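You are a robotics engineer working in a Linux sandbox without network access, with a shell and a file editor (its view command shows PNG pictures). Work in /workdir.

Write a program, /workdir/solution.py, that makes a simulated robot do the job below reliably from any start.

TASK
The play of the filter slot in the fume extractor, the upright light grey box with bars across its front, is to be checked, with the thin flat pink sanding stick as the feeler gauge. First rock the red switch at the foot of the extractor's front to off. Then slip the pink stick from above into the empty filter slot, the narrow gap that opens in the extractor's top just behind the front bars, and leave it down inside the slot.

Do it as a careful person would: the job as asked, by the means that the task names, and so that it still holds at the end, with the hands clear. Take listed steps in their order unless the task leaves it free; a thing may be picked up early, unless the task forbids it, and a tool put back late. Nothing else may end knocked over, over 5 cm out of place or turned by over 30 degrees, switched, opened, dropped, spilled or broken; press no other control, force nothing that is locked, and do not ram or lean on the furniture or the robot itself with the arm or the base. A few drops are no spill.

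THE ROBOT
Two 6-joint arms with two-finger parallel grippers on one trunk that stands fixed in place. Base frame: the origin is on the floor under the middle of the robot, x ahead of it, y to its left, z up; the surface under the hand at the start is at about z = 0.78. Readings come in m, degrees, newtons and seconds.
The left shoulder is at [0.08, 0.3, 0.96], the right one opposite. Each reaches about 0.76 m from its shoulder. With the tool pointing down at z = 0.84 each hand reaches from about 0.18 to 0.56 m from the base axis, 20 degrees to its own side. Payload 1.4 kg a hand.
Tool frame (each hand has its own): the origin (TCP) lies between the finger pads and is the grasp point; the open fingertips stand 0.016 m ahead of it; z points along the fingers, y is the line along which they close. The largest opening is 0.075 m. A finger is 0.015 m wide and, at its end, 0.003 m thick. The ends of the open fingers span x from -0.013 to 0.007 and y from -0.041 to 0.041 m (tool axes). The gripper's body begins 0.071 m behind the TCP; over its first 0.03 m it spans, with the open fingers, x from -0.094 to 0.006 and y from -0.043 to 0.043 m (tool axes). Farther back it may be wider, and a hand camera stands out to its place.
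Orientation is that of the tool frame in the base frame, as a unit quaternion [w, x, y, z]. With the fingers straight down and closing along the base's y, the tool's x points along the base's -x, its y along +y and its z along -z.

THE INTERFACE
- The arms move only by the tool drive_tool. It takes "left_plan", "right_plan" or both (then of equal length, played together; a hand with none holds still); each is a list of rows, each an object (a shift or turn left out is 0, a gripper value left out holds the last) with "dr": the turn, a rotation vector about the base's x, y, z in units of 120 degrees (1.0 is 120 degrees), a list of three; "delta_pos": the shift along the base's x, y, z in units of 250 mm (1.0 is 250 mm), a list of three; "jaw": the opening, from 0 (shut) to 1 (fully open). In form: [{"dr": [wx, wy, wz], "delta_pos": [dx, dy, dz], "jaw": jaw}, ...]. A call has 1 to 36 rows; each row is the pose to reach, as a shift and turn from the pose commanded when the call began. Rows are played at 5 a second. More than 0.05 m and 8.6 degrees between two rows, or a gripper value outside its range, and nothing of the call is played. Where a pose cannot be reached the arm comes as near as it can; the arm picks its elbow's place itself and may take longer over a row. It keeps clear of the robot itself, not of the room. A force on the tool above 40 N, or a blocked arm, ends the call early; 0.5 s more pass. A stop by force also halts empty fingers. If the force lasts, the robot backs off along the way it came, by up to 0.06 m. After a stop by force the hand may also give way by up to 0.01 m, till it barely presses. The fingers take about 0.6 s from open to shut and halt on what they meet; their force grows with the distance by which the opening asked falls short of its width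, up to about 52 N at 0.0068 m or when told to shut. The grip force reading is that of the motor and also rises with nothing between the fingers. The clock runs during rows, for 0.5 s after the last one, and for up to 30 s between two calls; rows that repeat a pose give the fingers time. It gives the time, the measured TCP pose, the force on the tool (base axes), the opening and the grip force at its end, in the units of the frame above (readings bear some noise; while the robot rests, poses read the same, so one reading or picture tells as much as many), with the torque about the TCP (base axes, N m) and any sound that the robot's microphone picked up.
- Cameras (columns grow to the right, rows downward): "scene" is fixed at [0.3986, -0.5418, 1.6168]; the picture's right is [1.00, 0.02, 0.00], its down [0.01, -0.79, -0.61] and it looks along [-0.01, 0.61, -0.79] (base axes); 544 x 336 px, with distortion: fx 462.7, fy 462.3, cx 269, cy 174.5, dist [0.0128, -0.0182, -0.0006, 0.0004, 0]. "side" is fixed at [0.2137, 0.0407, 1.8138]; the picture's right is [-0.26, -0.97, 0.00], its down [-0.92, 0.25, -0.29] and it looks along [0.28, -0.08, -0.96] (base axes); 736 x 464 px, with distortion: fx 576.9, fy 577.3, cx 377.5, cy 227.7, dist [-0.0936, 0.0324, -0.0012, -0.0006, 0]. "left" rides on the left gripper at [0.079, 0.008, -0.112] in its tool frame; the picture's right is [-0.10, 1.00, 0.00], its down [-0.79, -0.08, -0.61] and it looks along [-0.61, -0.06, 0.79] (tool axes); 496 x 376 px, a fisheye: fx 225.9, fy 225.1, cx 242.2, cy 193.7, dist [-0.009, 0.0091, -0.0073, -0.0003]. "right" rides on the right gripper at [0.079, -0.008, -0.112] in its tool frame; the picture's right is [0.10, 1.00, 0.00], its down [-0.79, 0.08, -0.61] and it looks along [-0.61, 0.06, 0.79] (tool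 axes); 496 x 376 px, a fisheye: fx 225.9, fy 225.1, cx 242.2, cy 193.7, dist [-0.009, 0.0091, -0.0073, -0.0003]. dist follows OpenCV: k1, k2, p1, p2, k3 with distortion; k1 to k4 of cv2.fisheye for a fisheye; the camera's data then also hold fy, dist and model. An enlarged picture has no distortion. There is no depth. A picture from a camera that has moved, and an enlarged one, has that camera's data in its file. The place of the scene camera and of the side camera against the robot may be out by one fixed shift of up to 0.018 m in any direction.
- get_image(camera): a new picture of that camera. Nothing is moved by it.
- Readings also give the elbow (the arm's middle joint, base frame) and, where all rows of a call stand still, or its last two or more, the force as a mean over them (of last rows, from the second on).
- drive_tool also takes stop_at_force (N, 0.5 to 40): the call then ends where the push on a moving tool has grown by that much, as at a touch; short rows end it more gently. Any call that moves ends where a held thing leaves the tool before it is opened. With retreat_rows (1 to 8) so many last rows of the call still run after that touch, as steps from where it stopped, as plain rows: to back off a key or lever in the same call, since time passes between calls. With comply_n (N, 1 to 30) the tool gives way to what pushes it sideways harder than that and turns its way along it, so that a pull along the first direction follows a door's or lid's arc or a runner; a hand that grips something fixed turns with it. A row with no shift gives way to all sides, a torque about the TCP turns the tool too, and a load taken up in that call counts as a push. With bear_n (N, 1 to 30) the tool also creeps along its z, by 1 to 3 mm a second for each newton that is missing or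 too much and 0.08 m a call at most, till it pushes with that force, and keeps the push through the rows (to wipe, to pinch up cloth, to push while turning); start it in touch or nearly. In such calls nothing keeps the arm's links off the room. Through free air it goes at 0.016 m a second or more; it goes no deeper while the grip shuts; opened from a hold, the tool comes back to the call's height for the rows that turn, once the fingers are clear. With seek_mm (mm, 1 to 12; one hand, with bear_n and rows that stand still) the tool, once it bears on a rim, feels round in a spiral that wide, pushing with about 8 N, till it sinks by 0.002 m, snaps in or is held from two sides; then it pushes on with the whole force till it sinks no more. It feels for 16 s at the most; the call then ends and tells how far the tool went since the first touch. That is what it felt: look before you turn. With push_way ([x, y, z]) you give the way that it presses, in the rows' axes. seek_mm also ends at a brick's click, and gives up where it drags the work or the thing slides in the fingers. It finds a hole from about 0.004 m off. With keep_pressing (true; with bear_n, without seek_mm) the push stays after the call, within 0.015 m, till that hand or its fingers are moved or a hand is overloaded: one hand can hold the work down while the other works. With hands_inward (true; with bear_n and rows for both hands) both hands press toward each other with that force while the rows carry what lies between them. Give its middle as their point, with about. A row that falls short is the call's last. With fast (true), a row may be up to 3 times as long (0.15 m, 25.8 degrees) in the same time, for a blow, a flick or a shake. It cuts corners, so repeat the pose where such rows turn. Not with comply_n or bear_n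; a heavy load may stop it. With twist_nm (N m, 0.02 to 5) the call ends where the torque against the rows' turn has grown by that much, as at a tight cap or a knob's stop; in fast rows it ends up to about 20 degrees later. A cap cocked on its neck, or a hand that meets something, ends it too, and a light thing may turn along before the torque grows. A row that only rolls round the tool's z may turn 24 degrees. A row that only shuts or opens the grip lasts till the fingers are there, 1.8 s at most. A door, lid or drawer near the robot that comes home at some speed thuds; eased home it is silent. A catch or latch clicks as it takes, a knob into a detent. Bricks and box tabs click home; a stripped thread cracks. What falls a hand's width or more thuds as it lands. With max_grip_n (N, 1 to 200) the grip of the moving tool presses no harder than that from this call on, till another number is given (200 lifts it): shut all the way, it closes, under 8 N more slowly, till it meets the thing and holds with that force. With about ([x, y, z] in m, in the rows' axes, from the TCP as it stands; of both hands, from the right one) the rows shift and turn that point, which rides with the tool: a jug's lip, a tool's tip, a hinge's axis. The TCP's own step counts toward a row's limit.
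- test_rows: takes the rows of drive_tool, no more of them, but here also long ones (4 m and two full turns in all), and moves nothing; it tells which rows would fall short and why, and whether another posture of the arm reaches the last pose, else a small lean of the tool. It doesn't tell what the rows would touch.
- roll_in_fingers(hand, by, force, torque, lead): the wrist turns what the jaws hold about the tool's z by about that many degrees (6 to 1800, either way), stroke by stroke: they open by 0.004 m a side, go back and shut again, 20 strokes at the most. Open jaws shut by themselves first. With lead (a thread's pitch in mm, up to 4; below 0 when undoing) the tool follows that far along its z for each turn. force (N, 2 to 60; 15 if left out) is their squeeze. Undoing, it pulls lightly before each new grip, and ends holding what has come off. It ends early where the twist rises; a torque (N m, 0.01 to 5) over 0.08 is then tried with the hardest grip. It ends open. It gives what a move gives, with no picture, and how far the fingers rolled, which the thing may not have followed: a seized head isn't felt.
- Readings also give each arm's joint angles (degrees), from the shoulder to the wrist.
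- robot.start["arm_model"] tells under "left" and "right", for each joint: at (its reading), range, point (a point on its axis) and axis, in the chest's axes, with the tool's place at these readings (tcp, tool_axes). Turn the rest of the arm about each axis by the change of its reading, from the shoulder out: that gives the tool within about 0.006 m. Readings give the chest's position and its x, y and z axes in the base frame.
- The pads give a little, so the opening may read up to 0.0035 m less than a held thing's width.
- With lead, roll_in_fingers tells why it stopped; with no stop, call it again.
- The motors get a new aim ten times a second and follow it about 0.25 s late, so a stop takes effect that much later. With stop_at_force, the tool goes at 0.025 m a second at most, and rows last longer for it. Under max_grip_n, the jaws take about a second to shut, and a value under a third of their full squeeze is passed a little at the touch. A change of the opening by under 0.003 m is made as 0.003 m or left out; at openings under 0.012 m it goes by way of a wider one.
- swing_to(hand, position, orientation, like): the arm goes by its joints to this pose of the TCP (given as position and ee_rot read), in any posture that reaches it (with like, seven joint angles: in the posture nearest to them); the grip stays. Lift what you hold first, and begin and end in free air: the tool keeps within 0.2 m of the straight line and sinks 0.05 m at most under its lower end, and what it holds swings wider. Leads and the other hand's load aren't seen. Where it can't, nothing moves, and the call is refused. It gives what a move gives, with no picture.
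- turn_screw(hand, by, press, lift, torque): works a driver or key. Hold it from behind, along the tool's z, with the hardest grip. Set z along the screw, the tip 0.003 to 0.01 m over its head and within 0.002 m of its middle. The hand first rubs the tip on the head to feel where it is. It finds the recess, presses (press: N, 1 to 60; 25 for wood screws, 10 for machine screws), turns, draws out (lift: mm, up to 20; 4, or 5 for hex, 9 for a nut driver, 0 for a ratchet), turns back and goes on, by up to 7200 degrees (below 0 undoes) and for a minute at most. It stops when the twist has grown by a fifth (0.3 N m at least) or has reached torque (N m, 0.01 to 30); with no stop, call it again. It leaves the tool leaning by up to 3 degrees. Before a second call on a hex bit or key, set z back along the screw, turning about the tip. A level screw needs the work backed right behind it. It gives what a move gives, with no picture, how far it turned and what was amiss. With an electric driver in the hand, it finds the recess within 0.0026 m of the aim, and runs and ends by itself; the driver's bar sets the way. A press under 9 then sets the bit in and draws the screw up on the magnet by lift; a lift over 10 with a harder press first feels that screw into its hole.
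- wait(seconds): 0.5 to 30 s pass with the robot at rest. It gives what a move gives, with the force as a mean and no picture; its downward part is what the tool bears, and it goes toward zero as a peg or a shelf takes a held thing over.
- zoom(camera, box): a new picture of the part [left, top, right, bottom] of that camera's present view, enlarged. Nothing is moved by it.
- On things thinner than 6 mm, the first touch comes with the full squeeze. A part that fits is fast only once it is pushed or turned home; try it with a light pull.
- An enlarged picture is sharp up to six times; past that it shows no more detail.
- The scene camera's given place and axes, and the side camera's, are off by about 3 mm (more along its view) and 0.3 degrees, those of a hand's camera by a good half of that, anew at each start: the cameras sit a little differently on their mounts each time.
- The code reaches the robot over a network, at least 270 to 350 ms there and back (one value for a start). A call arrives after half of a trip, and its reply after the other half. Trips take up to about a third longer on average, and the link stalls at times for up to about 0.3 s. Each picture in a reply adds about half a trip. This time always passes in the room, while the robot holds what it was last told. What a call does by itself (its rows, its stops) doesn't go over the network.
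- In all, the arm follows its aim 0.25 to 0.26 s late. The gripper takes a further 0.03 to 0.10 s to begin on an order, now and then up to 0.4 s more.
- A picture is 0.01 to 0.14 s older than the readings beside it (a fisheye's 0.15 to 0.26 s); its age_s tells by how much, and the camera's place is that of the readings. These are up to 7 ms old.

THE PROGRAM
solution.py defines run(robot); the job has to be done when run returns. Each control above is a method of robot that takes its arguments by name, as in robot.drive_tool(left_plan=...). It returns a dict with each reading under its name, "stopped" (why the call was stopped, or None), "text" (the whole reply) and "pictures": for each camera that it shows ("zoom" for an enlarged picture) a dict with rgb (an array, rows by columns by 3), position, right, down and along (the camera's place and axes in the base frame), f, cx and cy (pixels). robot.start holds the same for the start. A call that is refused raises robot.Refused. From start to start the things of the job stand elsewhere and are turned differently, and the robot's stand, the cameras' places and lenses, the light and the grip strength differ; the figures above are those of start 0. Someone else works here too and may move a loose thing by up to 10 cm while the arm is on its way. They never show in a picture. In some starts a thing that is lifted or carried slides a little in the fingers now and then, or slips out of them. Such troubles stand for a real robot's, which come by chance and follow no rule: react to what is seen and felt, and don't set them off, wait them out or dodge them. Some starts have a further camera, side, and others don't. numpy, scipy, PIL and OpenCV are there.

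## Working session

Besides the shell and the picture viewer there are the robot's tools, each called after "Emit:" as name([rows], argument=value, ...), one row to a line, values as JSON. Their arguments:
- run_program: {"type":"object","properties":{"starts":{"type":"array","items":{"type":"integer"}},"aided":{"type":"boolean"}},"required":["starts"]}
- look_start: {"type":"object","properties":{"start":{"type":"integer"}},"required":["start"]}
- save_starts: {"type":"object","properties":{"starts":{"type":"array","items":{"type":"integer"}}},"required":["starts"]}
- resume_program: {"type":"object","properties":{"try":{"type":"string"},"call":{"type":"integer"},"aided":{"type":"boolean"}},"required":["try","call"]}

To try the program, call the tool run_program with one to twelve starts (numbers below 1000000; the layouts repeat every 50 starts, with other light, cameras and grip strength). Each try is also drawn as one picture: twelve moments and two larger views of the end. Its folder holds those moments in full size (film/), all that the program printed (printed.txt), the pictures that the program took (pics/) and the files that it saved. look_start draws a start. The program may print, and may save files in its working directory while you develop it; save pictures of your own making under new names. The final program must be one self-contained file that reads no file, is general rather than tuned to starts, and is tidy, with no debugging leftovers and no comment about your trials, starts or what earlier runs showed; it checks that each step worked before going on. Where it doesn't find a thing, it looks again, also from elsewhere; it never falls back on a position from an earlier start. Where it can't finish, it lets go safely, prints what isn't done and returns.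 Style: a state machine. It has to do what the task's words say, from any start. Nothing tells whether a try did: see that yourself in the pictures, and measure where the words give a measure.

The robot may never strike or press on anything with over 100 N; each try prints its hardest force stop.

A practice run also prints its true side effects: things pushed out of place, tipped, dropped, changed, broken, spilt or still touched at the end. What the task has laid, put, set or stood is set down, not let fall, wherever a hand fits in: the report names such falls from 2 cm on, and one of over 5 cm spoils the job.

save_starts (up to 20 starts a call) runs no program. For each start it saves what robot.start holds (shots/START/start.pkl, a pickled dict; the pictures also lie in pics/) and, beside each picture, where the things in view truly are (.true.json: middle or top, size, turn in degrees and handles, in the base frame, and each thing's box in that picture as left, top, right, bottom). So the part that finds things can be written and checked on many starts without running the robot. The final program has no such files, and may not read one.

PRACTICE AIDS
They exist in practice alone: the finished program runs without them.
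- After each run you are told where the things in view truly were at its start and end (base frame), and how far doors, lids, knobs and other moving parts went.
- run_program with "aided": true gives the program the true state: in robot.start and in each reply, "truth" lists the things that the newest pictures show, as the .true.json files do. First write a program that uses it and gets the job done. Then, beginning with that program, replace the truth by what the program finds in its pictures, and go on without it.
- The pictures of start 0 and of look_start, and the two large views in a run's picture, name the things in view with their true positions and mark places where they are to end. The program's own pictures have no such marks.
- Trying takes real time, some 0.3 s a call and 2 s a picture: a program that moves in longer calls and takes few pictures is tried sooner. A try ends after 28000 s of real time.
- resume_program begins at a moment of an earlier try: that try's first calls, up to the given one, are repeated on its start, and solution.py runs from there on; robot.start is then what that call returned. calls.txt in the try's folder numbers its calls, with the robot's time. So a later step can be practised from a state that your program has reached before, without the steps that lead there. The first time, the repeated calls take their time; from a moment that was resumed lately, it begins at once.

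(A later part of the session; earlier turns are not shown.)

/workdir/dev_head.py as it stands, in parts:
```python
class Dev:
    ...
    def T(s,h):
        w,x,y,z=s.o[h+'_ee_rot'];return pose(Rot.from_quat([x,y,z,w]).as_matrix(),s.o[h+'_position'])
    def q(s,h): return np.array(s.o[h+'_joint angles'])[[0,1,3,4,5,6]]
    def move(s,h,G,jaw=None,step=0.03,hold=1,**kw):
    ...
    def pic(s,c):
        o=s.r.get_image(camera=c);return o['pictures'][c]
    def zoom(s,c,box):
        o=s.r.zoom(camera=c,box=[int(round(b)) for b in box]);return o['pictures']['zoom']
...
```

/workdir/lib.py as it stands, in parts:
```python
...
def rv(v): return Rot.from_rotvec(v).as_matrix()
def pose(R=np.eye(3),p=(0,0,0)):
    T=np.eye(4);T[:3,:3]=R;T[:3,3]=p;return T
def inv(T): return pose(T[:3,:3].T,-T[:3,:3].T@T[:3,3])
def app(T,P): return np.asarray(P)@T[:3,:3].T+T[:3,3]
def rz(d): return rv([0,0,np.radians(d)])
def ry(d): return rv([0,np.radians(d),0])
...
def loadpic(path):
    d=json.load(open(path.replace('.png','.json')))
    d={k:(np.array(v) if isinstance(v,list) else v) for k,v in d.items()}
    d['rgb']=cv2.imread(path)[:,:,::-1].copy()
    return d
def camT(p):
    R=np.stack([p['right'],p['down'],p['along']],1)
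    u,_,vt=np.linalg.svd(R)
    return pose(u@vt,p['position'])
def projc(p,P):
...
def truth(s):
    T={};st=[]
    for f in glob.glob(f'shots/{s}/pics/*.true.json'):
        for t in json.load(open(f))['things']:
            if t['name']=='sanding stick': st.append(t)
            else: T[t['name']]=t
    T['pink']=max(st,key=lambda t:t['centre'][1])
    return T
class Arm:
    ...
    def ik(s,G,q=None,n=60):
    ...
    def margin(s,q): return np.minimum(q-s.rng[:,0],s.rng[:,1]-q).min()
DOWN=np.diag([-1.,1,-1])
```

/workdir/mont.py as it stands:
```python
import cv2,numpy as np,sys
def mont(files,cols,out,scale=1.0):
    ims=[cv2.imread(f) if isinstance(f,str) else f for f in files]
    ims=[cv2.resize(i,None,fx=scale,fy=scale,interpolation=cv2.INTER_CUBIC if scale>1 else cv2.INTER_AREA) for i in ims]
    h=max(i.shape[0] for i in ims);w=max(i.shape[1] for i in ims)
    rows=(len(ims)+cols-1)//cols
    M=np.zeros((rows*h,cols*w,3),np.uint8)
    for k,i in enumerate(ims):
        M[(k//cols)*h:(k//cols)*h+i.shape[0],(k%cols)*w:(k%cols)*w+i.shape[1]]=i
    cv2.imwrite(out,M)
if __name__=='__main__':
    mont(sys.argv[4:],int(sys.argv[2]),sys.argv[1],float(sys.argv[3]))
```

Emit:
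run_program(starts=[16], aided=true)

```text
start 16: the program ran to its end; ended at 26 s after 19 calls; force stops 0; side effects: none; picture: runs/004_start16/film.png
truly, at the start (base frame, m): extractor switch middle [0.527, -0.163, 0.803], turned to 12.0 degrees (shut -12.0, open 12.0); sanding stick middle [0.475, -0.019, 0.783], turned -78.0 degrees; extractor filter slot top [0.546, -0.094, 0.824], turned -87.0 degrees; fume extractor cord middle [0.626, -0.222, 0.807]; airbrush needle stop middle [0.645, 0.295, 0.939], turned to 0.0 degrees (shut 0.0, open 270.0); fume extractor middle [0.574, -0.093, 0.882], turned -87.0 degrees; sanding stick middle [0.655, -0.274, 0.783], turned -90.0 degrees; extractor rotor middle [0.587, -0.092, 0.899], turned to 0.1 degrees (shut 0.0, open 360.0); airbrush holder middle [0.677, 0.315, 0.852], turned -90.0 degrees; sanding stick middle [0.685, -0.27, 0.783], turned -92.0 degrees; airbrush middle [0.691, 0.345, 0.908], turned -134.0 degrees; airbrush trigger middle [0.705, 0.354, 0.919], turned to -0.0 degrees (shut 0.0, open 22.0); fume extractor plug middle [0.697, -0.161, 0.801], turned -83.0 degrees; pressure knob middle [0.745, -0.23, 0.916], turned to 150.0 degrees (shut 0.0, open 300.0); braided air hose middle [0.675, 0.074, 0.799]; airbrush cup lid middle [0.73, 0.175, 0.785], turned -90.0 degrees
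truly, at the end (base frame, m): extractor switch middle [0.527, -0.163, 0.803], turned to 12.0 degrees (shut -12.0, open 12.0); sanding stick middle [0.475, -0.019, 0.783], turned -78.0 degrees; extractor filter slot top [0.546, -0.094, 0.824], turned -87.0 degrees; fume extractor middle [0.574, -0.093, 0.882], turned -87.0 degrees; extractor rotor middle [0.587, -0.092, 0.899], turned to 0.1 degrees (shut 0.0, open 360.0); fume extractor cord middle [0.626, -0.222, 0.807]; sanding stick middle [0.655, -0.274, 0.783], turned -90.0 degrees; fume extractor plug middle [0.697, -0.161, 0.801], turned -83.0 degrees; sanding stick middle [0.685, -0.27, 0.783], turned -92.0 degrees; airbrush needle stop middle [0.645, 0.295, 0.939], turned to 0.0 degrees (shut 0.0, open 270.0); pressure knob middle [0.745, -0.23, 0.916], turned to 150.0 degrees (shut 0.0, open 300.0); braided air hose middle [0.675, 0.074, 0.799]; tank drain lever middle [0.798, -0.308, 0.864], turned to 0.0 degrees (shut 0.0, open 90.0); plastic test spoon middle [0.833, -0.099, 0.784], turned -2.0 degrees; plastic test spoon middle [0.833, -0.048, 0.784], turned 2.0 degrees; airbrush middle [0.691, 0.345, 0.908], turned -134.0 degrees
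truly, parts that move: extractor switch turns from -12 (shut) to 12 (open) degrees: 12 at the start, 12 to 12 on the way, 12 at the end; airbrush needle stop turns from 0 (shut) to 270 (open) degrees: 0 at the start, 0 to 0 on the way, 0 at the end; extractor rotor turns from 0 (shut) to 360 (open) degrees: 0.1 at the start, 0.1 to 0.1 on the way, 0.1 at the end; airbrush trigger turns from 0 (shut) to 22 (open) degrees: -0 at the start, -0 to -0 on the way, -0 at the end; pressure knob turns from 0 (shut) to 300 (open) degrees: 150 at the start, 150 to 150 on the way, 150 at the end; tank drain lever turns from 0 (shut) to 90 (open) degrees: 0 at the start, 0 to 0 on the way, 0 at the end; compressor switch turns from -12 (shut) to 12 (open) degrees: 12 at the start, 12 to 12 on the way, 12 at the end
left t 1.9 err [ 0.7 -0.2 -5.1] [ 0.3  0.8 -0.5] F [0.5, -1.1, -1.6] w 0.0749 None []
t: 1.9
left_position: [0.3507, 0.2998, 0.9949]
left_ee_rot: [-0.007, 0.004, 1.0, 0.003]
left_force: [0.5, -1.1, -1.6]
left_moment: [-0.01, -0.04, 0.02]
left_width: 0.0749
left_grip_force: 0.1
left_joint angles: [0.2, 14.6, 0.0, 84.8, 81.4, 90.3, -0.2]
left_elbow: [0.1458, 0.3, 1.215]
right_position: [0.3981, -0.3, 0.8856]
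right_ee_rot: [0.004, -0.004, 1.0, -0.003]
right_force: [0.7, -0.2, 0.0]
right_moment: [0.01, 0.01, 0.0]
right_width: 0.0749
right_grip_force: 0.0
right_joint angles: [0.2, 26.6, 0.0, 93.2, 59.8, 90.4, -0.2]
right_elbow: [0.1982, -0.3, 1.1959]
left joints allow a turn about the tool's z of: [120.0, -120.0]
chest position: [0.0001, -0.0001, 0.9599]
chest axes: [[1.0, 0.0, 0.0], [0.0, 1.0, 0.0], [0.0, 0.0, 1.0]]
left t 4.6 err [0.6 1.8 4. ] [-0.9  0.3  0.1] F [5.5, -2.5, 3.1] w 0.0 None []
left t 6.6 err [-1.3  0.8  5.9] [-0.2 -0.8  0.2] F [-2.0, 3.2, 0.3] w 0.0 None []
left t 9.7 err [ 0.2  1.8 -0.3] [ 0.1 -0.  -0.3] F [-3.7, 6.1, -3.3] w 0.0191 None []
left t 11.8 err [ 0.8 -3.2  3.7] [-0.1 -0.3 -0.1] F [1.8, -1.2, 2.7] w 0.0191 None []
left t 15.4 err [  0.5  -1.3 -12.9] [0.5 0.8 0.1] F [-0.9, -0.2, -2.2] w 0.0749 None []
right t 17.7 err [2.9 0.  0.1] [-0.1  0.2  0.1] F [-0.7, -0.1, 0.0] w 0.0 None []
right t 21.8 err [-2.3 -0.9  2.9] [ 0.3 -0.2 -0.5] F [1.4, 0.4, 1.3] w 0.0 None []
right t 24.1 err [-4.2 -1.  -3.1] [-0.   0.1  0.1] F [-2.5, -0.9, 1.8] w 0.0 None []
t: 24.1
left_position: [0.4209, 0.1988, 1.0877]
left_ee_rot: [0.41, 0.158, 0.895, -0.07]
left_force: [0.2, 0.4, -1.7]
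left_moment: [-0.02, -0.04, 0.03]
left_width: 0.0749
left_grip_force: 0.0
left_joint angles: [14.3, -9.5, 0.0, 100.1, 40.4, 86.0, -3.8]
left_elbow: [0.037, 0.3059, 1.2199]
right_position: [0.4728, -0.164, 0.8269]
right_ee_rot: [-0.277, 0.671, -0.636, 0.263]
right_force: [-2.5, -0.9, 1.8]
right_moment: [-0.01, 0.05, -0.07]
right_width: 0.0
right_grip_force: 44.1
right_joint angles: [30.6, 25.8, 0.0, 129.5, -16.7, 109.0, -69.8]
right_elbow: [0.1761, -0.231, 1.198]
right joints allow a turn about the tool's z of: [190.0, -40.0]
chest position: [0.0001, -0.0001, 0.9599]
chest axes: [[1.0, 0.0, 0.0], [0.0, 1.0, 0.0], [0.0, 0.0, 1.0]]
```

```bash
cd /workdir; ls runs/004_start16/pics | grep png | tr '\n' ' '; python3 mont.py v/a.png 2 1.0 runs/004_start16/pics/*_zoom.png;  python3 mont.py v/b.png 3 1.0 $(ls runs/004_start16/pics/*_{left,right}.png | grep -v 000_)
```

```text
000_left.png 000_right.png 000_scene.png 000_side.png 005_zoom.png 006_zoom.png 008_left.png 011_left.png 013_left.png 017_right.png 020_right.png 021_zoom.png 022_zoom.png 023_zoom.png 
```

View /workdir/v/a.png

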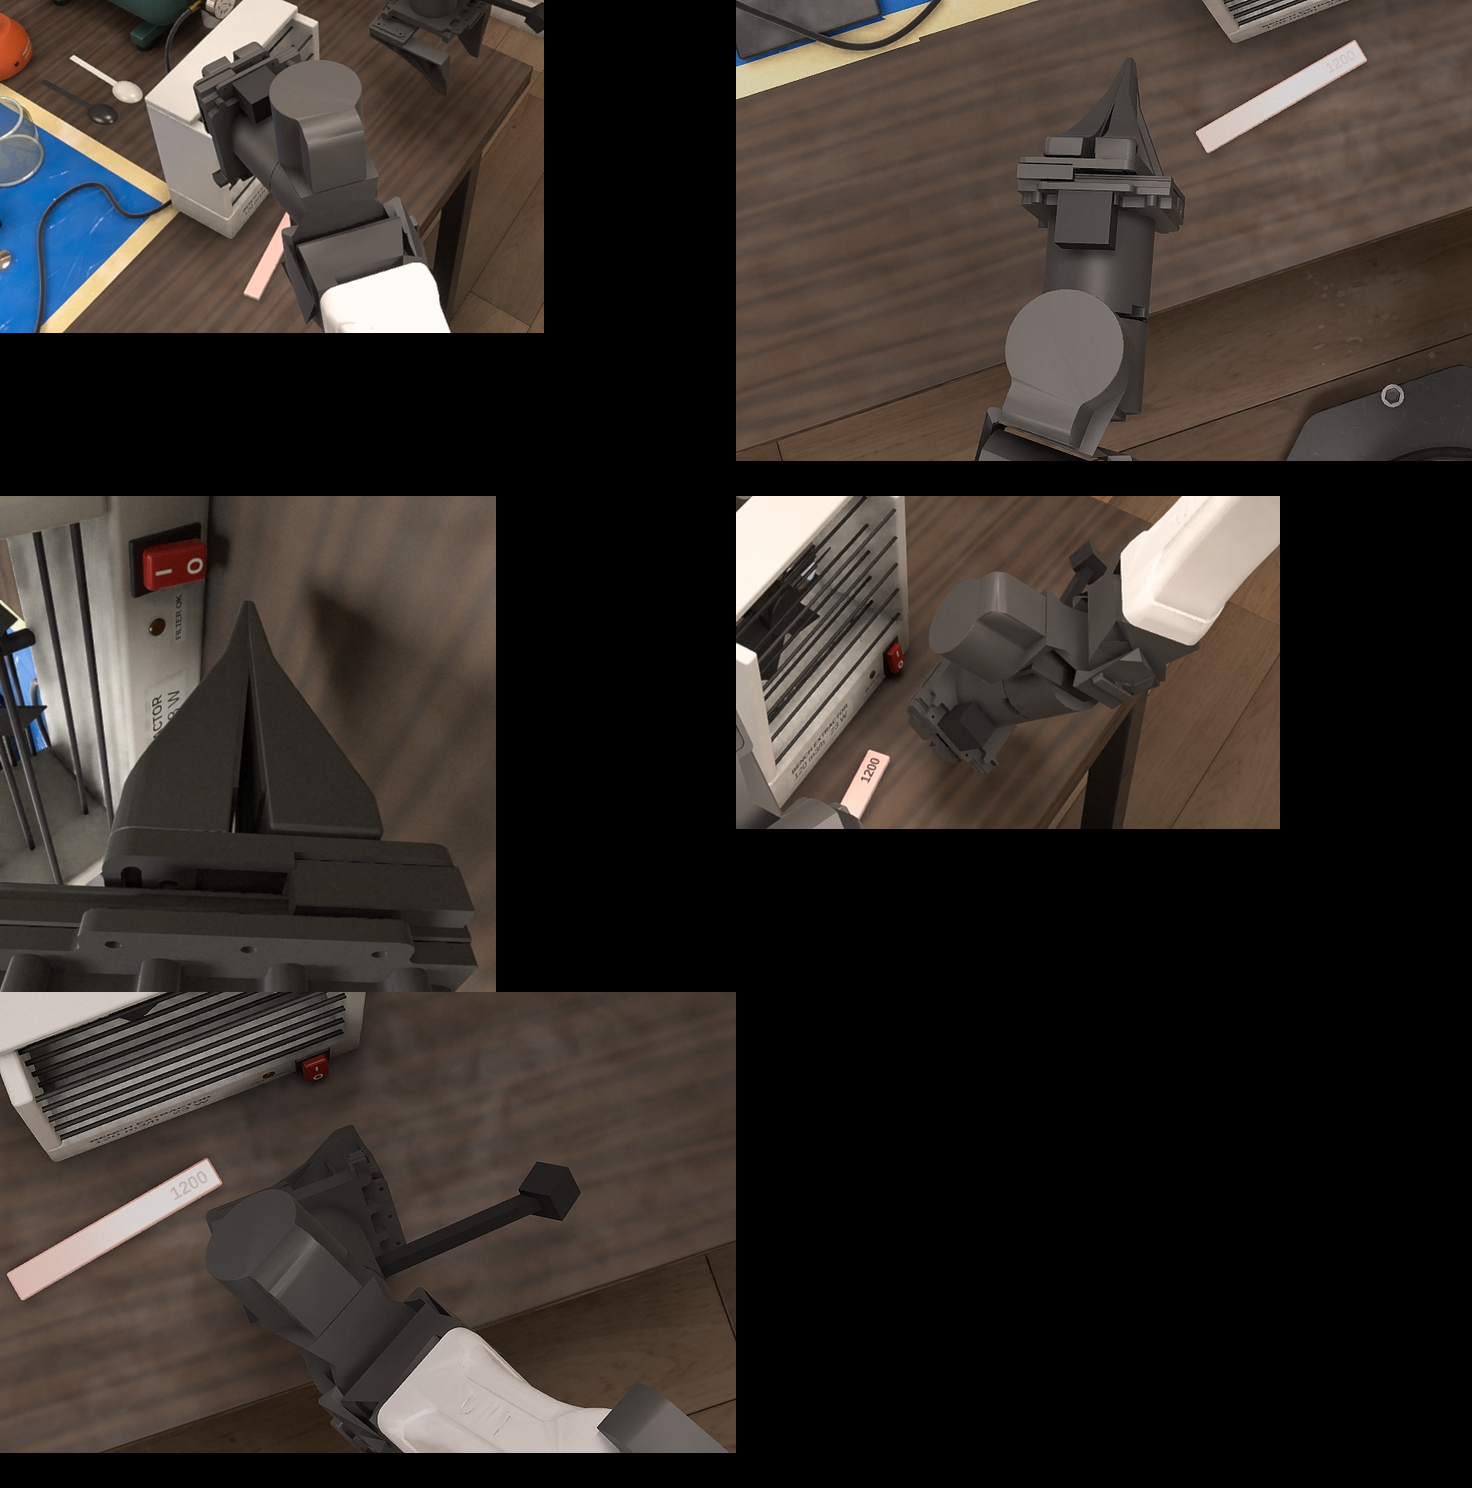

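View /workdir/v/b.png

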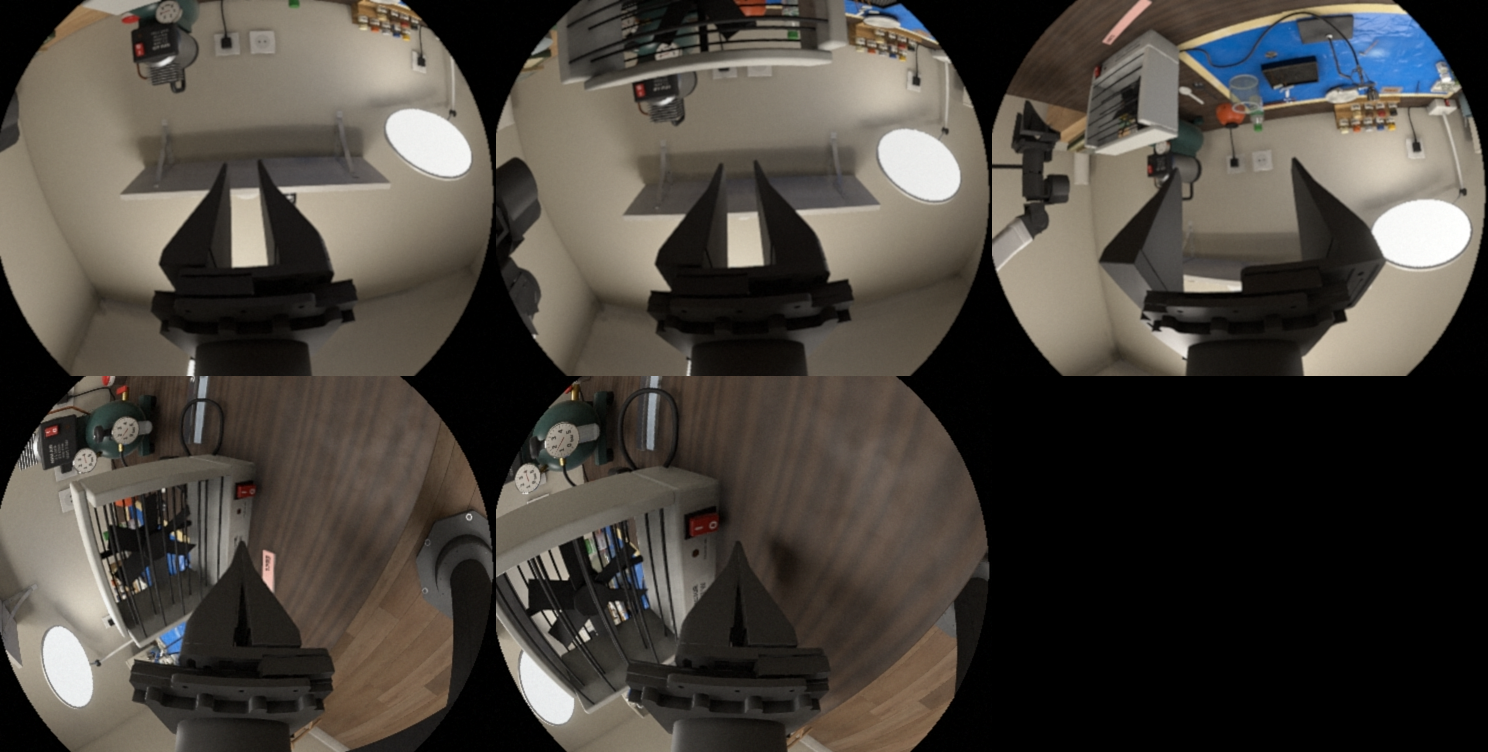

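```bash
cd /workdir; cat > t2.py <<'E'
from lib import *
from mont import mont
def box_edges(lo,hi):
    E=[]
    for a in range(3):
        b,c=[(1,2),(0,2),(0,1)][a]
        for u in (lo[b],hi[b]):
            for v in (lo[c],hi[c]):
                p=np.zeros(3);p[b]=u;p[c]=v;q=p.copy();p[a]=lo[a];q[a]=hi[a];E.append((p,q))
    return E
E=box_edges([-.045,-.1,0],[.045,.1,.044])+box_edges([-.045,.088,.044],[.045,.1,.197])+box_edges([-.045,-.1,.044],[.045,-.088,.197])+box_edges([-.0165,-.1,.197],[.045,.1,.205])
out=[]
for s,f in [(8,'001'),(8,'003'),(16,'001'),(16,'003')]:
    p=loadpic(f'runs/003_start{s}/pics/{f}_zoom.png');t=truth(s)['fume extractor']
    TE=pose(rz(t['yaw']+90),[*t['centre'][:2],0.78]);T=inv(camT(p))@TE
    c=projc(p,app(T,[0,0,.1]))[0];S=3 if p['rgb'].shape[1]<600 else 2.1
    im=cv2.resize(p['rgb'][:,:,::-1],None,fx=S,fy=S,interpolation=cv2.INTER_CUBIC)
    for a,b in E:
        u=(projc(p,app(T,np.array([a,b])))+.5)*S-.5
        cv2.line(im,tuple((u[0]*16).astype(int)),tuple((u[1]*16).astype(int)),(0,255,0),1,cv2.LINE_AA,4)
    x=int(c[0]*S);out.append(im[:,max(0,x-450):x+450])
mont(out,2,'v/a.png')
E
python3 t2.py
```

```text
(no output)
```

View /workdir/v/a.png

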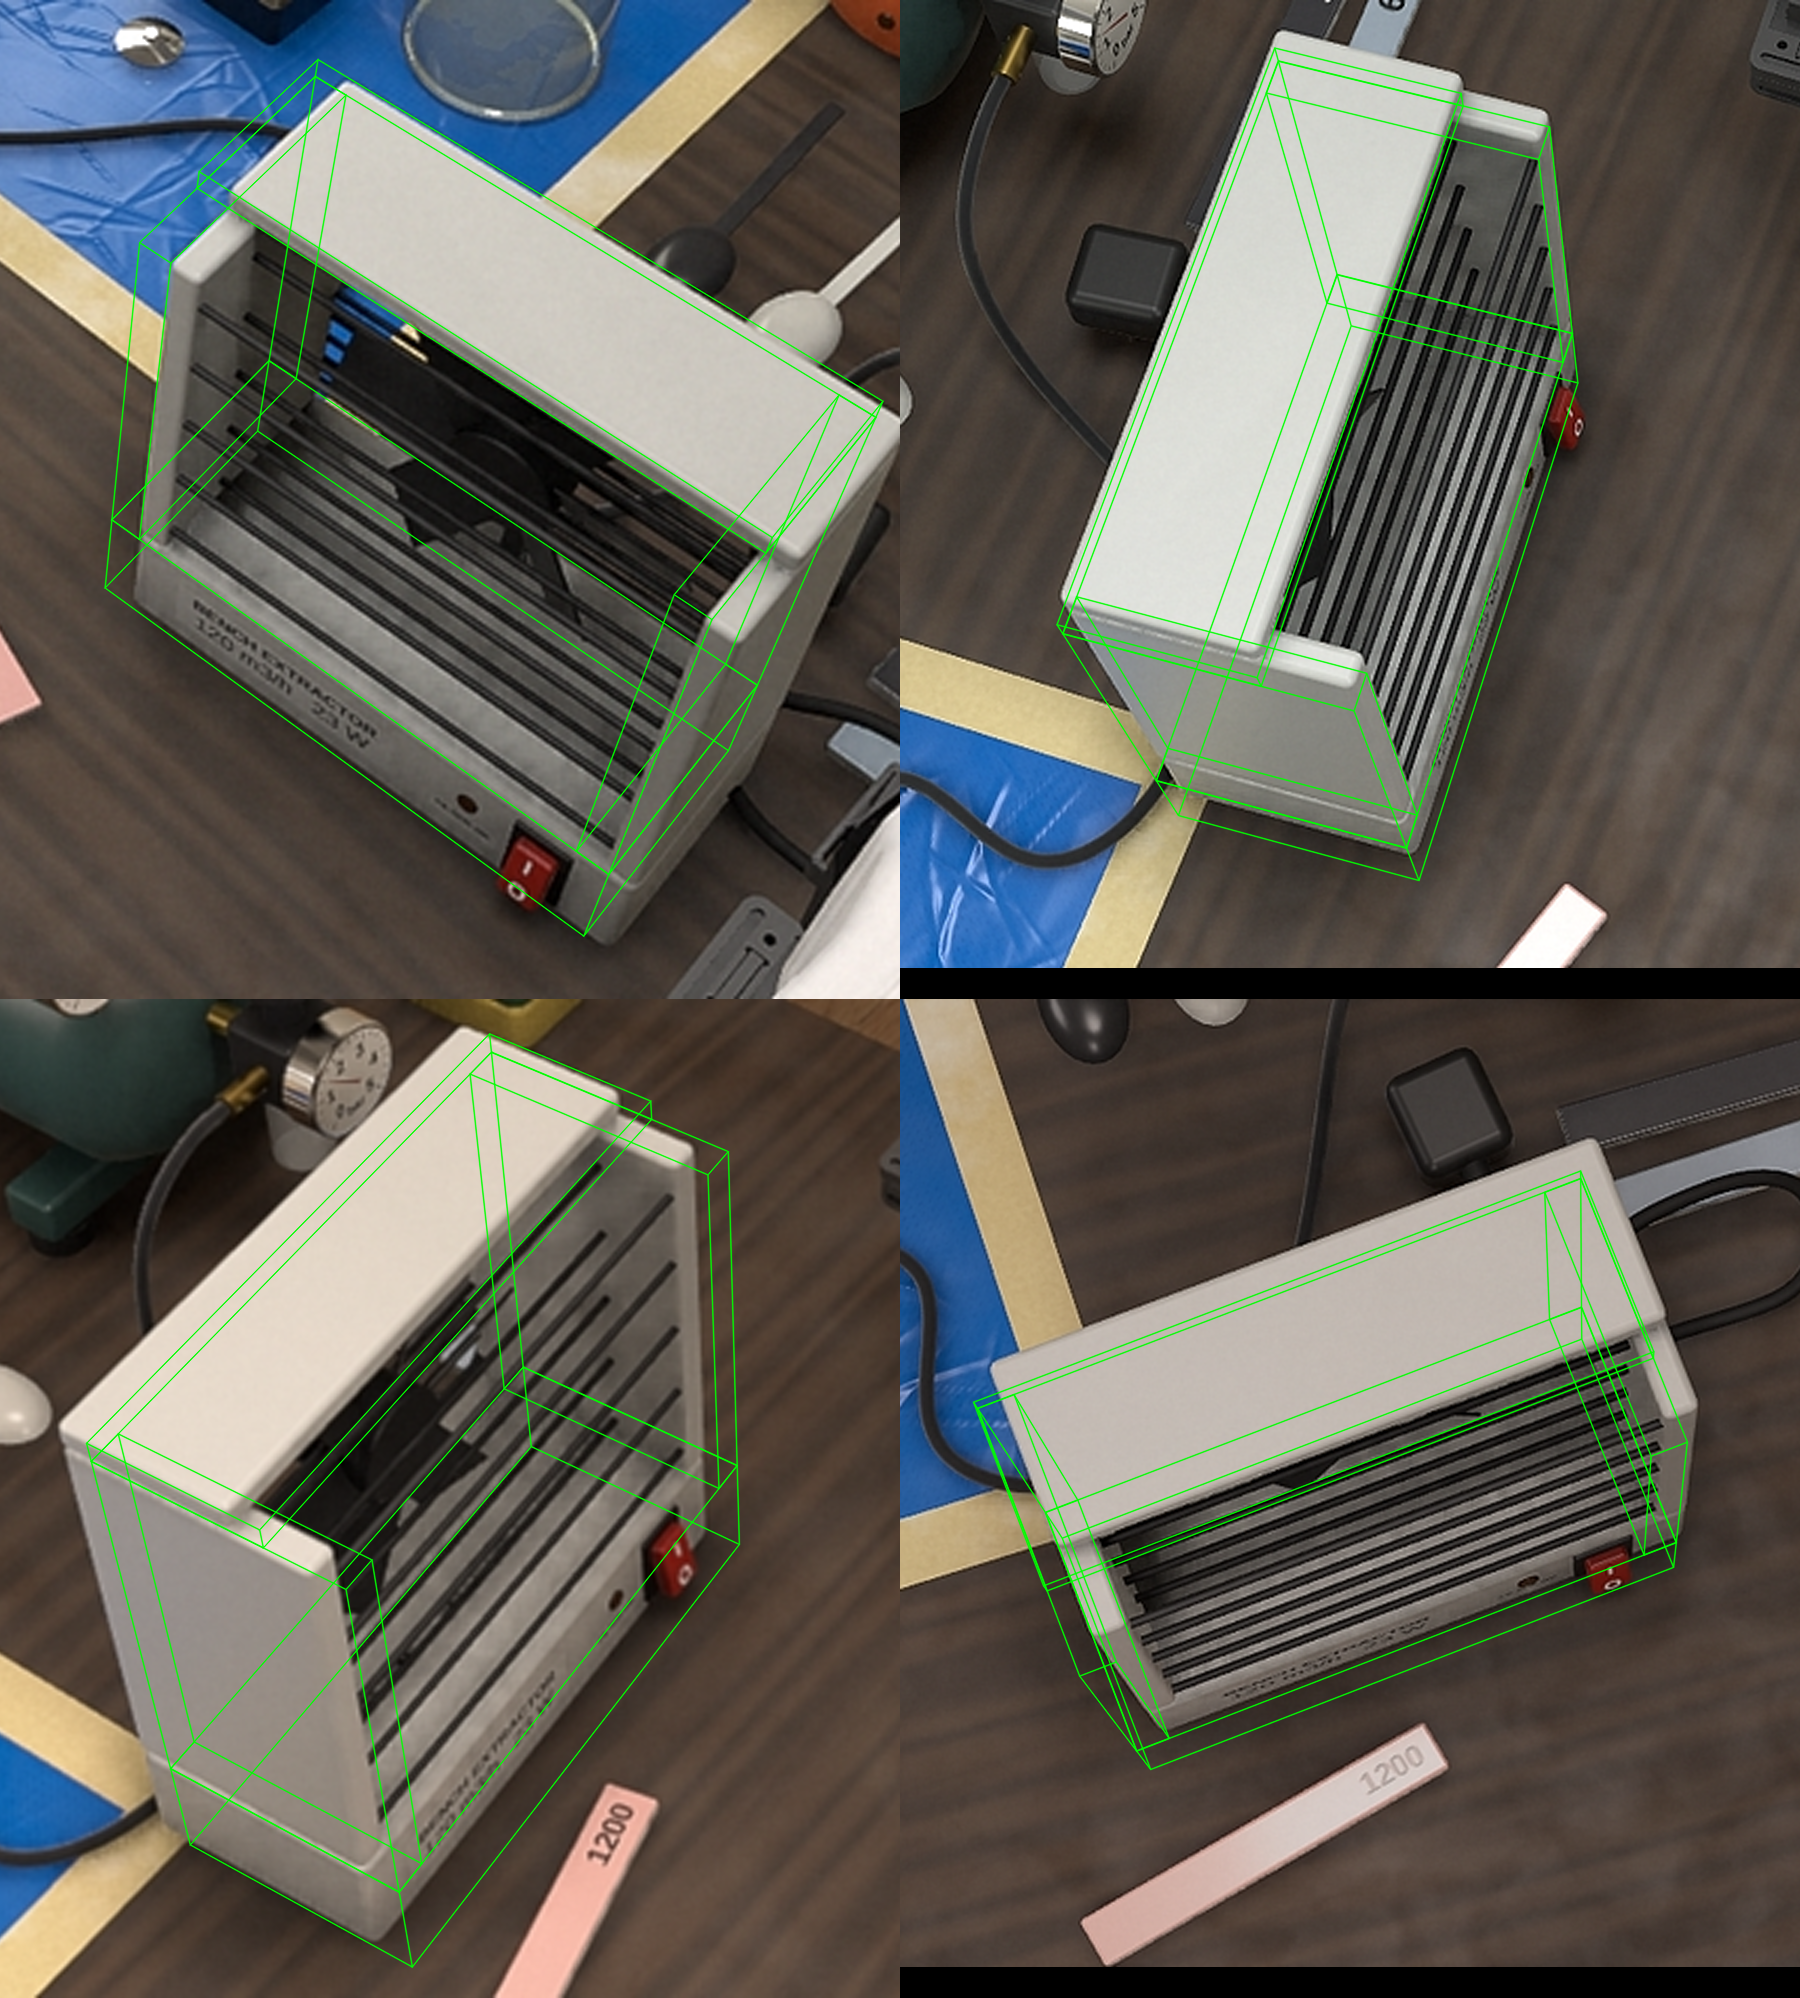

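```bash
cd /workdir; cat > t3.py <<'E'
from lib import *
np.set_printoptions(precision=4,suppress=True,linewidth=170)
for s in range(0,30,3):
    d=pickle.load(open(f'shots/{s}/start.pkl','rb'))
    for h in ('left','right'):
        p=d['pictures'][h];w,x,y,z=d[h+'_ee_rot'];T=pose(Rot.from_quat([x,y,z,w]).as_matrix(),d[h+'_position'])
        M=inv(T)@camT(p)
        print(s,h,p['rgb'].shape,p['f'],p['cx'],p['cy'],p.get('dist'),M[:3,3],M[:3,2])
print(np.array(d['arm_model']['right']['point']))
E
python3 t3.py
cat > t4.py <<'E'
from lib import *
np.set_printoptions(precision=3,suppress=True,linewidth=170)
d=pickle.load(open('shots/0/start.pkl','rb'))
R=Arm(d['arm_model']['right'],np.array(d['chest position']))
p=d['pictures']['right'];h='right';w,x,y,z=d[h+'_ee_rot'];T=pose(Rot.from_quat([x,y,z,w]).as_matrix(),d[h+'_position']);M=inv(T)@camT(p)
# camera place in extractor frame, aim at the slot mouth; search over roll about the line of sight
for ex,ey in [(0.474,-0.143),(0.474,-0.043),(0.574,-0.143),(0.574,-0.043)]:
    TE=pose(rz(3),[ex,ey,0.78])
    for cam in [(-0.035,-0.25,0.27),(-0.07,-0.25,0.27)]:
        C=app(TE,cam);aim=app(TE,[-0.028,0.0,0.22]);a=(aim-C)/np.linalg.norm(aim-C)
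        s=''
        for roll in range(-180,180,30):
            up=np.array([0,0,1.]);xx=-(up-a*(a@up));xx/=np.linalg.norm(xx);xx=rv(a*np.radians(roll))@xx
            Rm=np.stack([xx,np.cross(a,xx),a],1)@ry(10)
            G=pose(Rm,C-Rm@M[:3,3]);q,e=R.ik(G,n=150)
            if e<0.002: s+=f'\n     {roll} {q.round(0)} m{R.margin(q):.0f} tcpE{app(inv(TE),G[:3,3])}'
        print(ex,ey,cam,s)
E
python3 t4.py
```

```text
0 left (376, 496, 3) 225.9 242.2 193.7 [-0.009   0.0091 -0.0073 -0.0003] [ 0.079   0.0082 -0.112 ] [-0.6091 -0.0616  0.7907]
0 right (376, 496, 3) 225.9 242.2 193.7 [-0.009   0.0091 -0.0073 -0.0003] [ 0.0788 -0.0079 -0.1126] [-0.6067  0.0592  0.7928]
3 left (376, 496, 3) 225.9 242.2 193.7 [-0.009   0.0091 -0.0073 -0.0003] [ 0.0795  0.0083 -0.1119] [-0.6093 -0.0608  0.7906]
3 right (376, 496, 3) 225.9 242.2 193.7 [-0.009   0.0091 -0.0073 -0.0003] [ 0.0788 -0.008  -0.1124] [-0.6098  0.0588  0.7904]
6 left (376, 496, 3) 225.9 242.2 193.7 [-0.009   0.0091 -0.0073 -0.0003] [ 0.0785  0.0082 -0.1121] [-0.6086 -0.0599  0.7912]
6 right (376, 496, 3) 225.9 242.2 193.7 [-0.009   0.0091 -0.0073 -0.0003] [ 0.0792 -0.008  -0.1123] [-0.6084  0.0606  0.7913]
9 left (376, 496, 3) 225.9 242.2 193.7 [-0.009   0.0091 -0.0073 -0.0003] [ 0.0793  0.0074 -0.112 ] [-0.6107 -0.0601  0.7896]
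9 right (376, 496, 3) 225.9 242.2 193.7 [-0.009   0.0091 -0.0073 -0.0003] [ 0.0788 -0.0077 -0.1124] [-0.6096  0.0597  0.7905]
12 left (376, 496, 3) 225.9 242.2 193.7 [-0.009   0.0091 -0.0073 -0.0003] [ 0.0795  0.0078 -0.1118] [-0.6092 -0.0589  0.7908]
12 right (376, 496, 3) 225.9 242.2 193.7 [-0.009   0.0091 -0.0073 -0.0003] [ 0.0792 -0.0078 -0.1121] [-0.6094  0.061   0.7905]
15 left (376, 496, 3) 225.9 242.2 193.7 [-0.009   0.0091 -0.0073 -0.0003] [ 0.0784  0.0078 -0.1121] [-0.6071 -0.0602  0.7924]
15 right (376, 496, 3) 225.9 242.2 193.7 [-0.009   0.0091 -0.0073 -0.0003] [ 0.0794 -0.0076 -0.1123] [-0.6082  0.0593  0.7916]
18 left (376, 496, 3) 225.9 242.2 193.7 [-0.009   0.0091 -0.0073 -0.0003] [ 0.0789  0.0075 -0.1121] [-0.6093 -0.0616  0.7905]
18 right (376, 496, 3) 225.9 242.2 193.7 [-0.009   0.0091 -0.0073 -0.0003] [ 0.079  -0.0076 -0.1124] [-0.6089  0.0583  0.7911]
21 left (376, 496, 3) 225.9 242.2 193.7 [-0.009   0.0091 -0.0073 -0.0003] [ 0.0787  0.0083 -0.1124] [-0.6065 -0.0601  0.7928]
21 right (376, 496, 3) 225.9 242.2 193.7 [-0.009   0.0091 -0.0073 -0.0003] [ 0.0786 -0.008  -0.1125] [-0.607   0.0594  0.7925]
24 left (376, 496, 3) 225.9 242.2 193.7 [-0.009   0.0091 -0.0073 -0.0003] [ 0.0788  0.0084 -0.1123] [-0.6084 -0.0603  0.7914]
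24 right (376, 496, 3) 225.9 242.2 193.7 [-0.009   0.0091 -0.0073 -0.0003] [ 0.079  -0.0085 -0.1124] [-0.6093  0.0616  0.7905]
27 left (376, 496, 3) 225.9 242.2 193.7 [-0.009   0.0091 -0.0073 -0.0003] [ 0.0791  0.0083 -0.112 ] [-0.6089 -0.0601  0.791 ]
27 right (376, 496, 3) 225.9 242.2 193.7 [-0.009   0.0091 -0.0073 -0.0003] [ 0.0787 -0.0079 -0.1125] [-0.6083  0.0577  0.7916]
[[ 0.06   -0.3    -0.0409]
 [ 0.08   -0.2999  0.    ]
 [ 0.08   -0.2999  0.    ]
 [ 0.1989 -0.2995  0.2357]
 [ 0.4411 -0.2986  0.165 ]
 [ 0.4808 -0.2985  0.0911]
 [ 0.4415 -0.2989  0.0557]]
0.474 -0.143 (-0.035, -0.25, 0.27) 
0.474 -0.143 (-0.07, -0.25, 0.27) 
0.474 -0.043 (-0.035, -0.25, 0.27) 
     -30 [  -1.    8.   92.   72.   20. -113.] m5 tcpE[-0.067 -0.118  0.291]
0.474 -0.043 (-0.07, -0.25, 0.27) 
     -60 [  -1.  -17.  131.   24.   22. -108.] m10 tcpE[-0.103 -0.116  0.268]
     -30 [  0.  -5. 108.  47.  23. -89.] m21 tcpE[-0.084 -0.115  0.291]
     0 [ -0.  13.  82.  69.  22. -73.] m19 tcpE[-0.056 -0.117  0.303]
0.574 -0.143 (-0.035, -0.25, 0.27) 
0.574 -0.143 (-0.07, -0.25, 0.27) 
0.574 -0.043 (-0.035, -0.25, 0.27) 
     -30 [  -1.   33.   59.   80.   20. -112.] m6 tcpE[-0.067 -0.118  0.291]
0.574 -0.043 (-0.07, -0.25, 0.27) 
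     -60 [  -0.    5.  111.   21.   22. -108.] m10 tcpE[-0.103 -0.116  0.268]
     -30 [  0.  17.  84.  49.  23. -89.] m21 tcpE[-0.084 -0.115  0.291]
     0 [ -0.  42.  39.  83.  22. -73.] m5 tcpE[-0.056 -0.117  0.303]
```

```bash
cd /workdir; cat > t4.py <<'E'
from lib import *
import itertools
np.set_printoptions(precision=3,suppress=True,linewidth=170)
d=pickle.load(open('shots/0/start.pkl','rb'))
R=Arm(d['arm_model']['right'],np.array(d['chest position']))
p=d['pictures']['right'];h='right';w,x,y,z=d[h+'_ee_rot'];T=pose(Rot.from_quat([x,y,z,w]).as_matrix(),d[h+'_position']);M=inv(T)@camT(p)
m=np.zeros((376,496),np.uint8);cv2.circle(m,(242,194),248,1,-1);m[0]=0;m[-1]=0
cv2.fillPoly(m,[np.array([(242,160),(305,250),(305,270),(338,275),(335,325),(300,340),(300,376),(175,376),(175,340),(128,325),(128,280),(180,270),(182,245)])],0)
dist=cv2.distanceTransform(m,cv2.DIST_L2,3)
pts=np.array([[-.028,0.0,.13],[-.028,.0,.2],[-.028,.0,.32],[-.045,-.1,.2],[-.045,.1,.2],[.045,.1,.205],[.045,-.1,.205],[-.045,-.1,.1]])
hand=np.array([[x,y,z] for x in(-.094,.006) for y in(-.045,.045) for z in(-.071,-.1)]+[[0,0,.016],[-.044,0,-.2],[.079,0,-.112]])
res=[]
for cx,cy,cz in itertools.product((-.04,-.07,-.1),(-.2,-.24,-.28),(.24,.29,.34)):
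  for yaw,pit,roll in itertools.product(range(0,81,10),range(20,91,10),range(-120,121,20)):
    Rm=rz(yaw)@ry(-pit)@DOWN@rz(roll);G=pose(Rm,np.array([cx,cy,cz])-Rm@M[:3,3])
    u=projc(p,app(inv(G@M),pts)).round().astype(int)
    if (u<0).any() or (u[:,0]>495).any() or (u[:,1]>375).any():continue
    v=dist[u[:,1],u[:,0]].min()
    if v<12:continue
    H=app(G,hand);c=np.linalg.norm(np.maximum(np.abs(H-[0,0,.1025])-[.045,.1,.1025],0),axis=1).min()
    if c<0.04 or H[:,1].max()>-0.09:continue
    mm=99;qs=[]
    for ex,ey in [(0.574,-0.143),(0.474,-0.143),(0.474,-0.043),(0.574,-0.043)]:
        q,e=R.ik(pose(rz(3),[ex,ey,0.78])@G,n=25);mm=min(mm,R.margin(q) if e<.002 else -1);qs.append(q.round())
        if mm<10:break
    if mm>=10:res.append((cx,cy,cz,yaw,pit,roll,round(v),round(c,3),round(mm),qs[0],qs[2]))
for cx in (-.04,-.07,-.1):
    r=[a for a in res if a[0]==cx];r.sort(key=lambda a:-min(a[6],a[8]*1.5));print(len(r))
    for a in r[:10]:print(*a)
E
time python3 t4.py
```

```text
18
-0.04 -0.28 0.24 30 50 -20 32 0.082 45 [ -8.  41.  54.  43.  60. -49.] [  5.  14.  95.  24.  69. -39.]
-0.04 -0.28 0.34 20 50 -40 29 0.126 31 [ -5.  41.  36.  57.  69. -59.] [  9.  11.  80.  39.  79. -49.]
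-0.04 -0.28 0.29 30 50 -20 23 0.099 29 [ -8.  47.  31.  59.  60. -49.] [  5.  14.  84.  36.  69. -39.]
-0.04 -0.28 0.24 50 60 0 21 0.071 29 [-12.  50.  35.  59.  38. -47.] [ -1.  15.  91.  29.  45. -35.]
-0.04 -0.28 0.29 50 60 -20 21 0.094 30 [-11.  37.  47.  58.  39. -65.] [  2.   6.  92.  34.  48. -52.]
-0.04 -0.28 0.24 20 60 -40 18 0.085 62 [ -6.  28.  82.  13.  65. -55.] [  9.   6. 111.   3.  77. -47.]
-0.04 -0.28 0.29 10 50 -40 17 0.114 48 [ -4.  39.  52.  40.  77. -51.] [  9.  13.  90.  27.  87. -43.]
-0.04 -0.28 0.34 30 60 -40 16 0.134 47 [ -7.  28.  58.  41.  56. -63.] [  8.   3.  92.  28.  68. -53.]
-0.04 -0.28 0.34 40 60 -40 16 0.128 41 [ -8.  27.  58.  47.  47. -72.] [  6.   1.  93.  32.  59. -60.]
-0.04 -0.28 0.24 20 40 -20 14 0.094 25 [ -6.  57.  27.  60.  72. -43.] [  6.  22.  84.  35.  79. -33.]
41
-0.07 -0.28 0.24 40 50 0 40 0.079 33 [-11.  44.  47.  55.  52. -42.] [  1.  13.  94.  32.  59. -30.]
-0.07 -0.24 0.29 20 40 -20 45 0.069 26 [ -2.  45.  36.  62.  74. -40.] [ 12.  17.  81.  43.  83. -29.]
-0.07 -0.28 0.24 20 50 -20 39 0.099 54 [ -8.  34.  66.  34.  67. -41.] [  5.  10. 101.  21.  76. -32.]
-0.07 -0.28 0.24 30 40 0 32 0.102 21 [-10.  57.  24.  67.  64. -35.] [  2.  20.  86.  39.  71. -25.]
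-0.07 -0.28 0.29 20 40 -20 52 0.106 21 [ -7.  50.  27.  67.  71. -44.] [  6.  16.  82.  44.  79. -33.]
-0.07 -0.24 0.24 20 50 -20 31 0.059 57 [ -3.  32.  70.  31.  70. -38.] [ 11.  10. 101.  20.  81. -28.]
-0.07 -0.24 0.24 30 40 0 30 0.062 28 [ -5.  50.  37.  60.  66. -31.] [  7.  20.  86.  37.  74. -20.]
-0.07 -0.28 0.34 10 50 -40 30 0.139 39 [ -5.  34.  49.  49.  76. -52.] [ 10.   8.  85.  37.  87. -42.]
-0.07 -0.28 0.29 10 50 -40 29 0.111 53 [ -5.  30.  66.  35.  76. -52.] [ 10.   7.  97.  26.  87. -42.]
-0.07 -0.28 0.29 40 60 -20 28 0.101 41 [-11.  27.  65.  42.  46. -54.] [  3.   0. 100.  27.  56. -43.]
72
-0.1 -0.28 0.24 30 50 0 49 0.099 45 [-12.  34.  63.  43.  57. -33.] [ -0.   7. 101.  27.  65. -23.]
-0.1 -0.28 0.29 20 50 -20 39 0.114 46 [ -9.  28.  64.  42.  66. -42.] [  5.   3.  97.  31.  76. -32.]
-0.1 -0.24 0.29 10 40 -20 38 0.088 35 [ -3.  37.  51.  53.  80. -33.] [ 11.  12.  87.  41.  89. -21.]
-0.1 -0.28 0.34 0 40 -40 49 0.143 25 [ -5.  39.  39.  62.  85. -46.] [  9.  11.  80.  49.  94. -35.]
-0.1 -0.28 0.34 30 50 -20 37 0.132 27 [ -9.  32.  46.  61.  59. -50.] [  5.   3.  85.  45.  69. -39.]
-0.1 -0.28 0.29 10 40 -20 34 0.126 32 [ -8.  39.  46.  56.  77. -37.] [  5.  11.  88.  41.  85. -26.]
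-0.1 -0.28 0.29 20 40 -20 34 0.106 31 [ -8.  36.  51.  57.  71. -44.] [  6.   9.  90.  42.  79. -33.]
-0.1 -0.24 0.24 10 50 -20 32 0.073 62 [ -4.  27.  78.  26.  77. -31.] [ 11.   6. 106.  18.  88. -21.]
-0.1 -0.24 0.29 30 40 0 32 0.072 21 [ -6.  44.  36.  67.  66. -32.] [  8.  13.  83.  46.  74. -20.]
-0.1 -0.24 0.24 30 50 0 31 0.06 50 [ -8.  31.  68.  38.  60. -29.] [  6.   7. 102.  24.  70. -18.]
real	0m11.835s
user	0m11.961s
sys	0m0.056s
```

```bash
cd /workdir; cat >> dev_head.py <<'E'
    def mount(s,h): 
        o=s.r.start;w,x,y,z=o[h+'_ee_rot'];return inv(pose(Rot.from_quat([x,y,z,w]).as_matrix(),o[h+'_position']))@camT(o['pictures'][h])
    def zoom_pts(s,h,P,pad=12):
        p=s.r.start['pictures'][h];u=projc(p,app(inv(s.T(h)@s.mount(h)),P))
        return s.zoom(h,[max(0,u[:,0].min()-pad),max(0,u[:,1].min()-pad),min(496,u[:,0].max()+pad),min(376,u[:,1].max()+pad)])
E
cat > e2.py <<'E'
def run(robot):
    D=Dev(robot)
    tr={t['name']:t for t in robot.start['truth']}
    TE=pose(rz(3),[*tr['fume extractor']['centre'][:2],0.78])
    cor=app(TE,[[x,y,z] for x in(-.045,.045) for y in(-.1,.1) for z in (0,.205)])
    out=[]
    def shot(h,tag,P=cor):
        p=D.pic(h);z=D.zoom_pts(h,P)
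        out.append(dict(h=h,tag=tag,p=p,z=z,T=D.T(h),q=D.q(h),w=D.o[h+'_width']))
    D.move('left',pose(DOWN,[0.34,0.3,0.97]))
    D.move('left',pose(rz(-25)@ry(-45)@DOWN,[0.33,0.17,1.05]))
    shot('left','survey')
    D.move('right',pose(DOWN,[0.30,-0.3,0.95]),jaw=0)
    D.move('right',pose(rz(20)@ry(-50)@DOWN,[0.32,-0.24,1.05]))
    shot('right','survey')
    M=D.mount('right')
    Rm=rz(28)@ry(-50)@DOWN@rz(-25)
    D.move('right',TE@pose(Rm,np.array([-.04,-.27,.27])-Rm@M[:3,3]))
    shot('right','obs')
    D.move('right',TE@pose(ry(-45)@DOWN@rz(-90),[-.13,-.09,.22]))
    shot('right','mid')
    D.move('right',TE@pose(ry(-45)@DOWN@rz(-90),[-.12,-.07,.09]))
    shot('right','pre')
    D.move('right',TE@pose(ry(-45)@DOWN@rz(-90),[-.085,-.07,.04]))
    shot('right','near',app(TE,[[x,y,z] for x in(-.075,-.03) for y in(-.1,-.04) for z in (0,.05)]))
    D.move('right',TE@pose(ry(-45)@DOWN@rz(-90),[-.14,-.12,.12]))
    D.move('right',pose(rz(0)@ry(-50)@DOWN,[0.32,-0.3,1.05]))
    D.move('left',TE@pose(rz(-15)@ry(-55)@DOWN,[-.08,.08,.25]))
    shot('left','front')
    D.move('left',TE@pose(rz(-10)@ry(-80)@DOWN,[-.03,.03,.25]),jaw=0.25)
    shot('left','top')
    pickle.dump((out,TE),open('views.pkl','wb'))
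E
cat lib.py dev_head.py e2.py > solution.py
```

```text
(no output)
```

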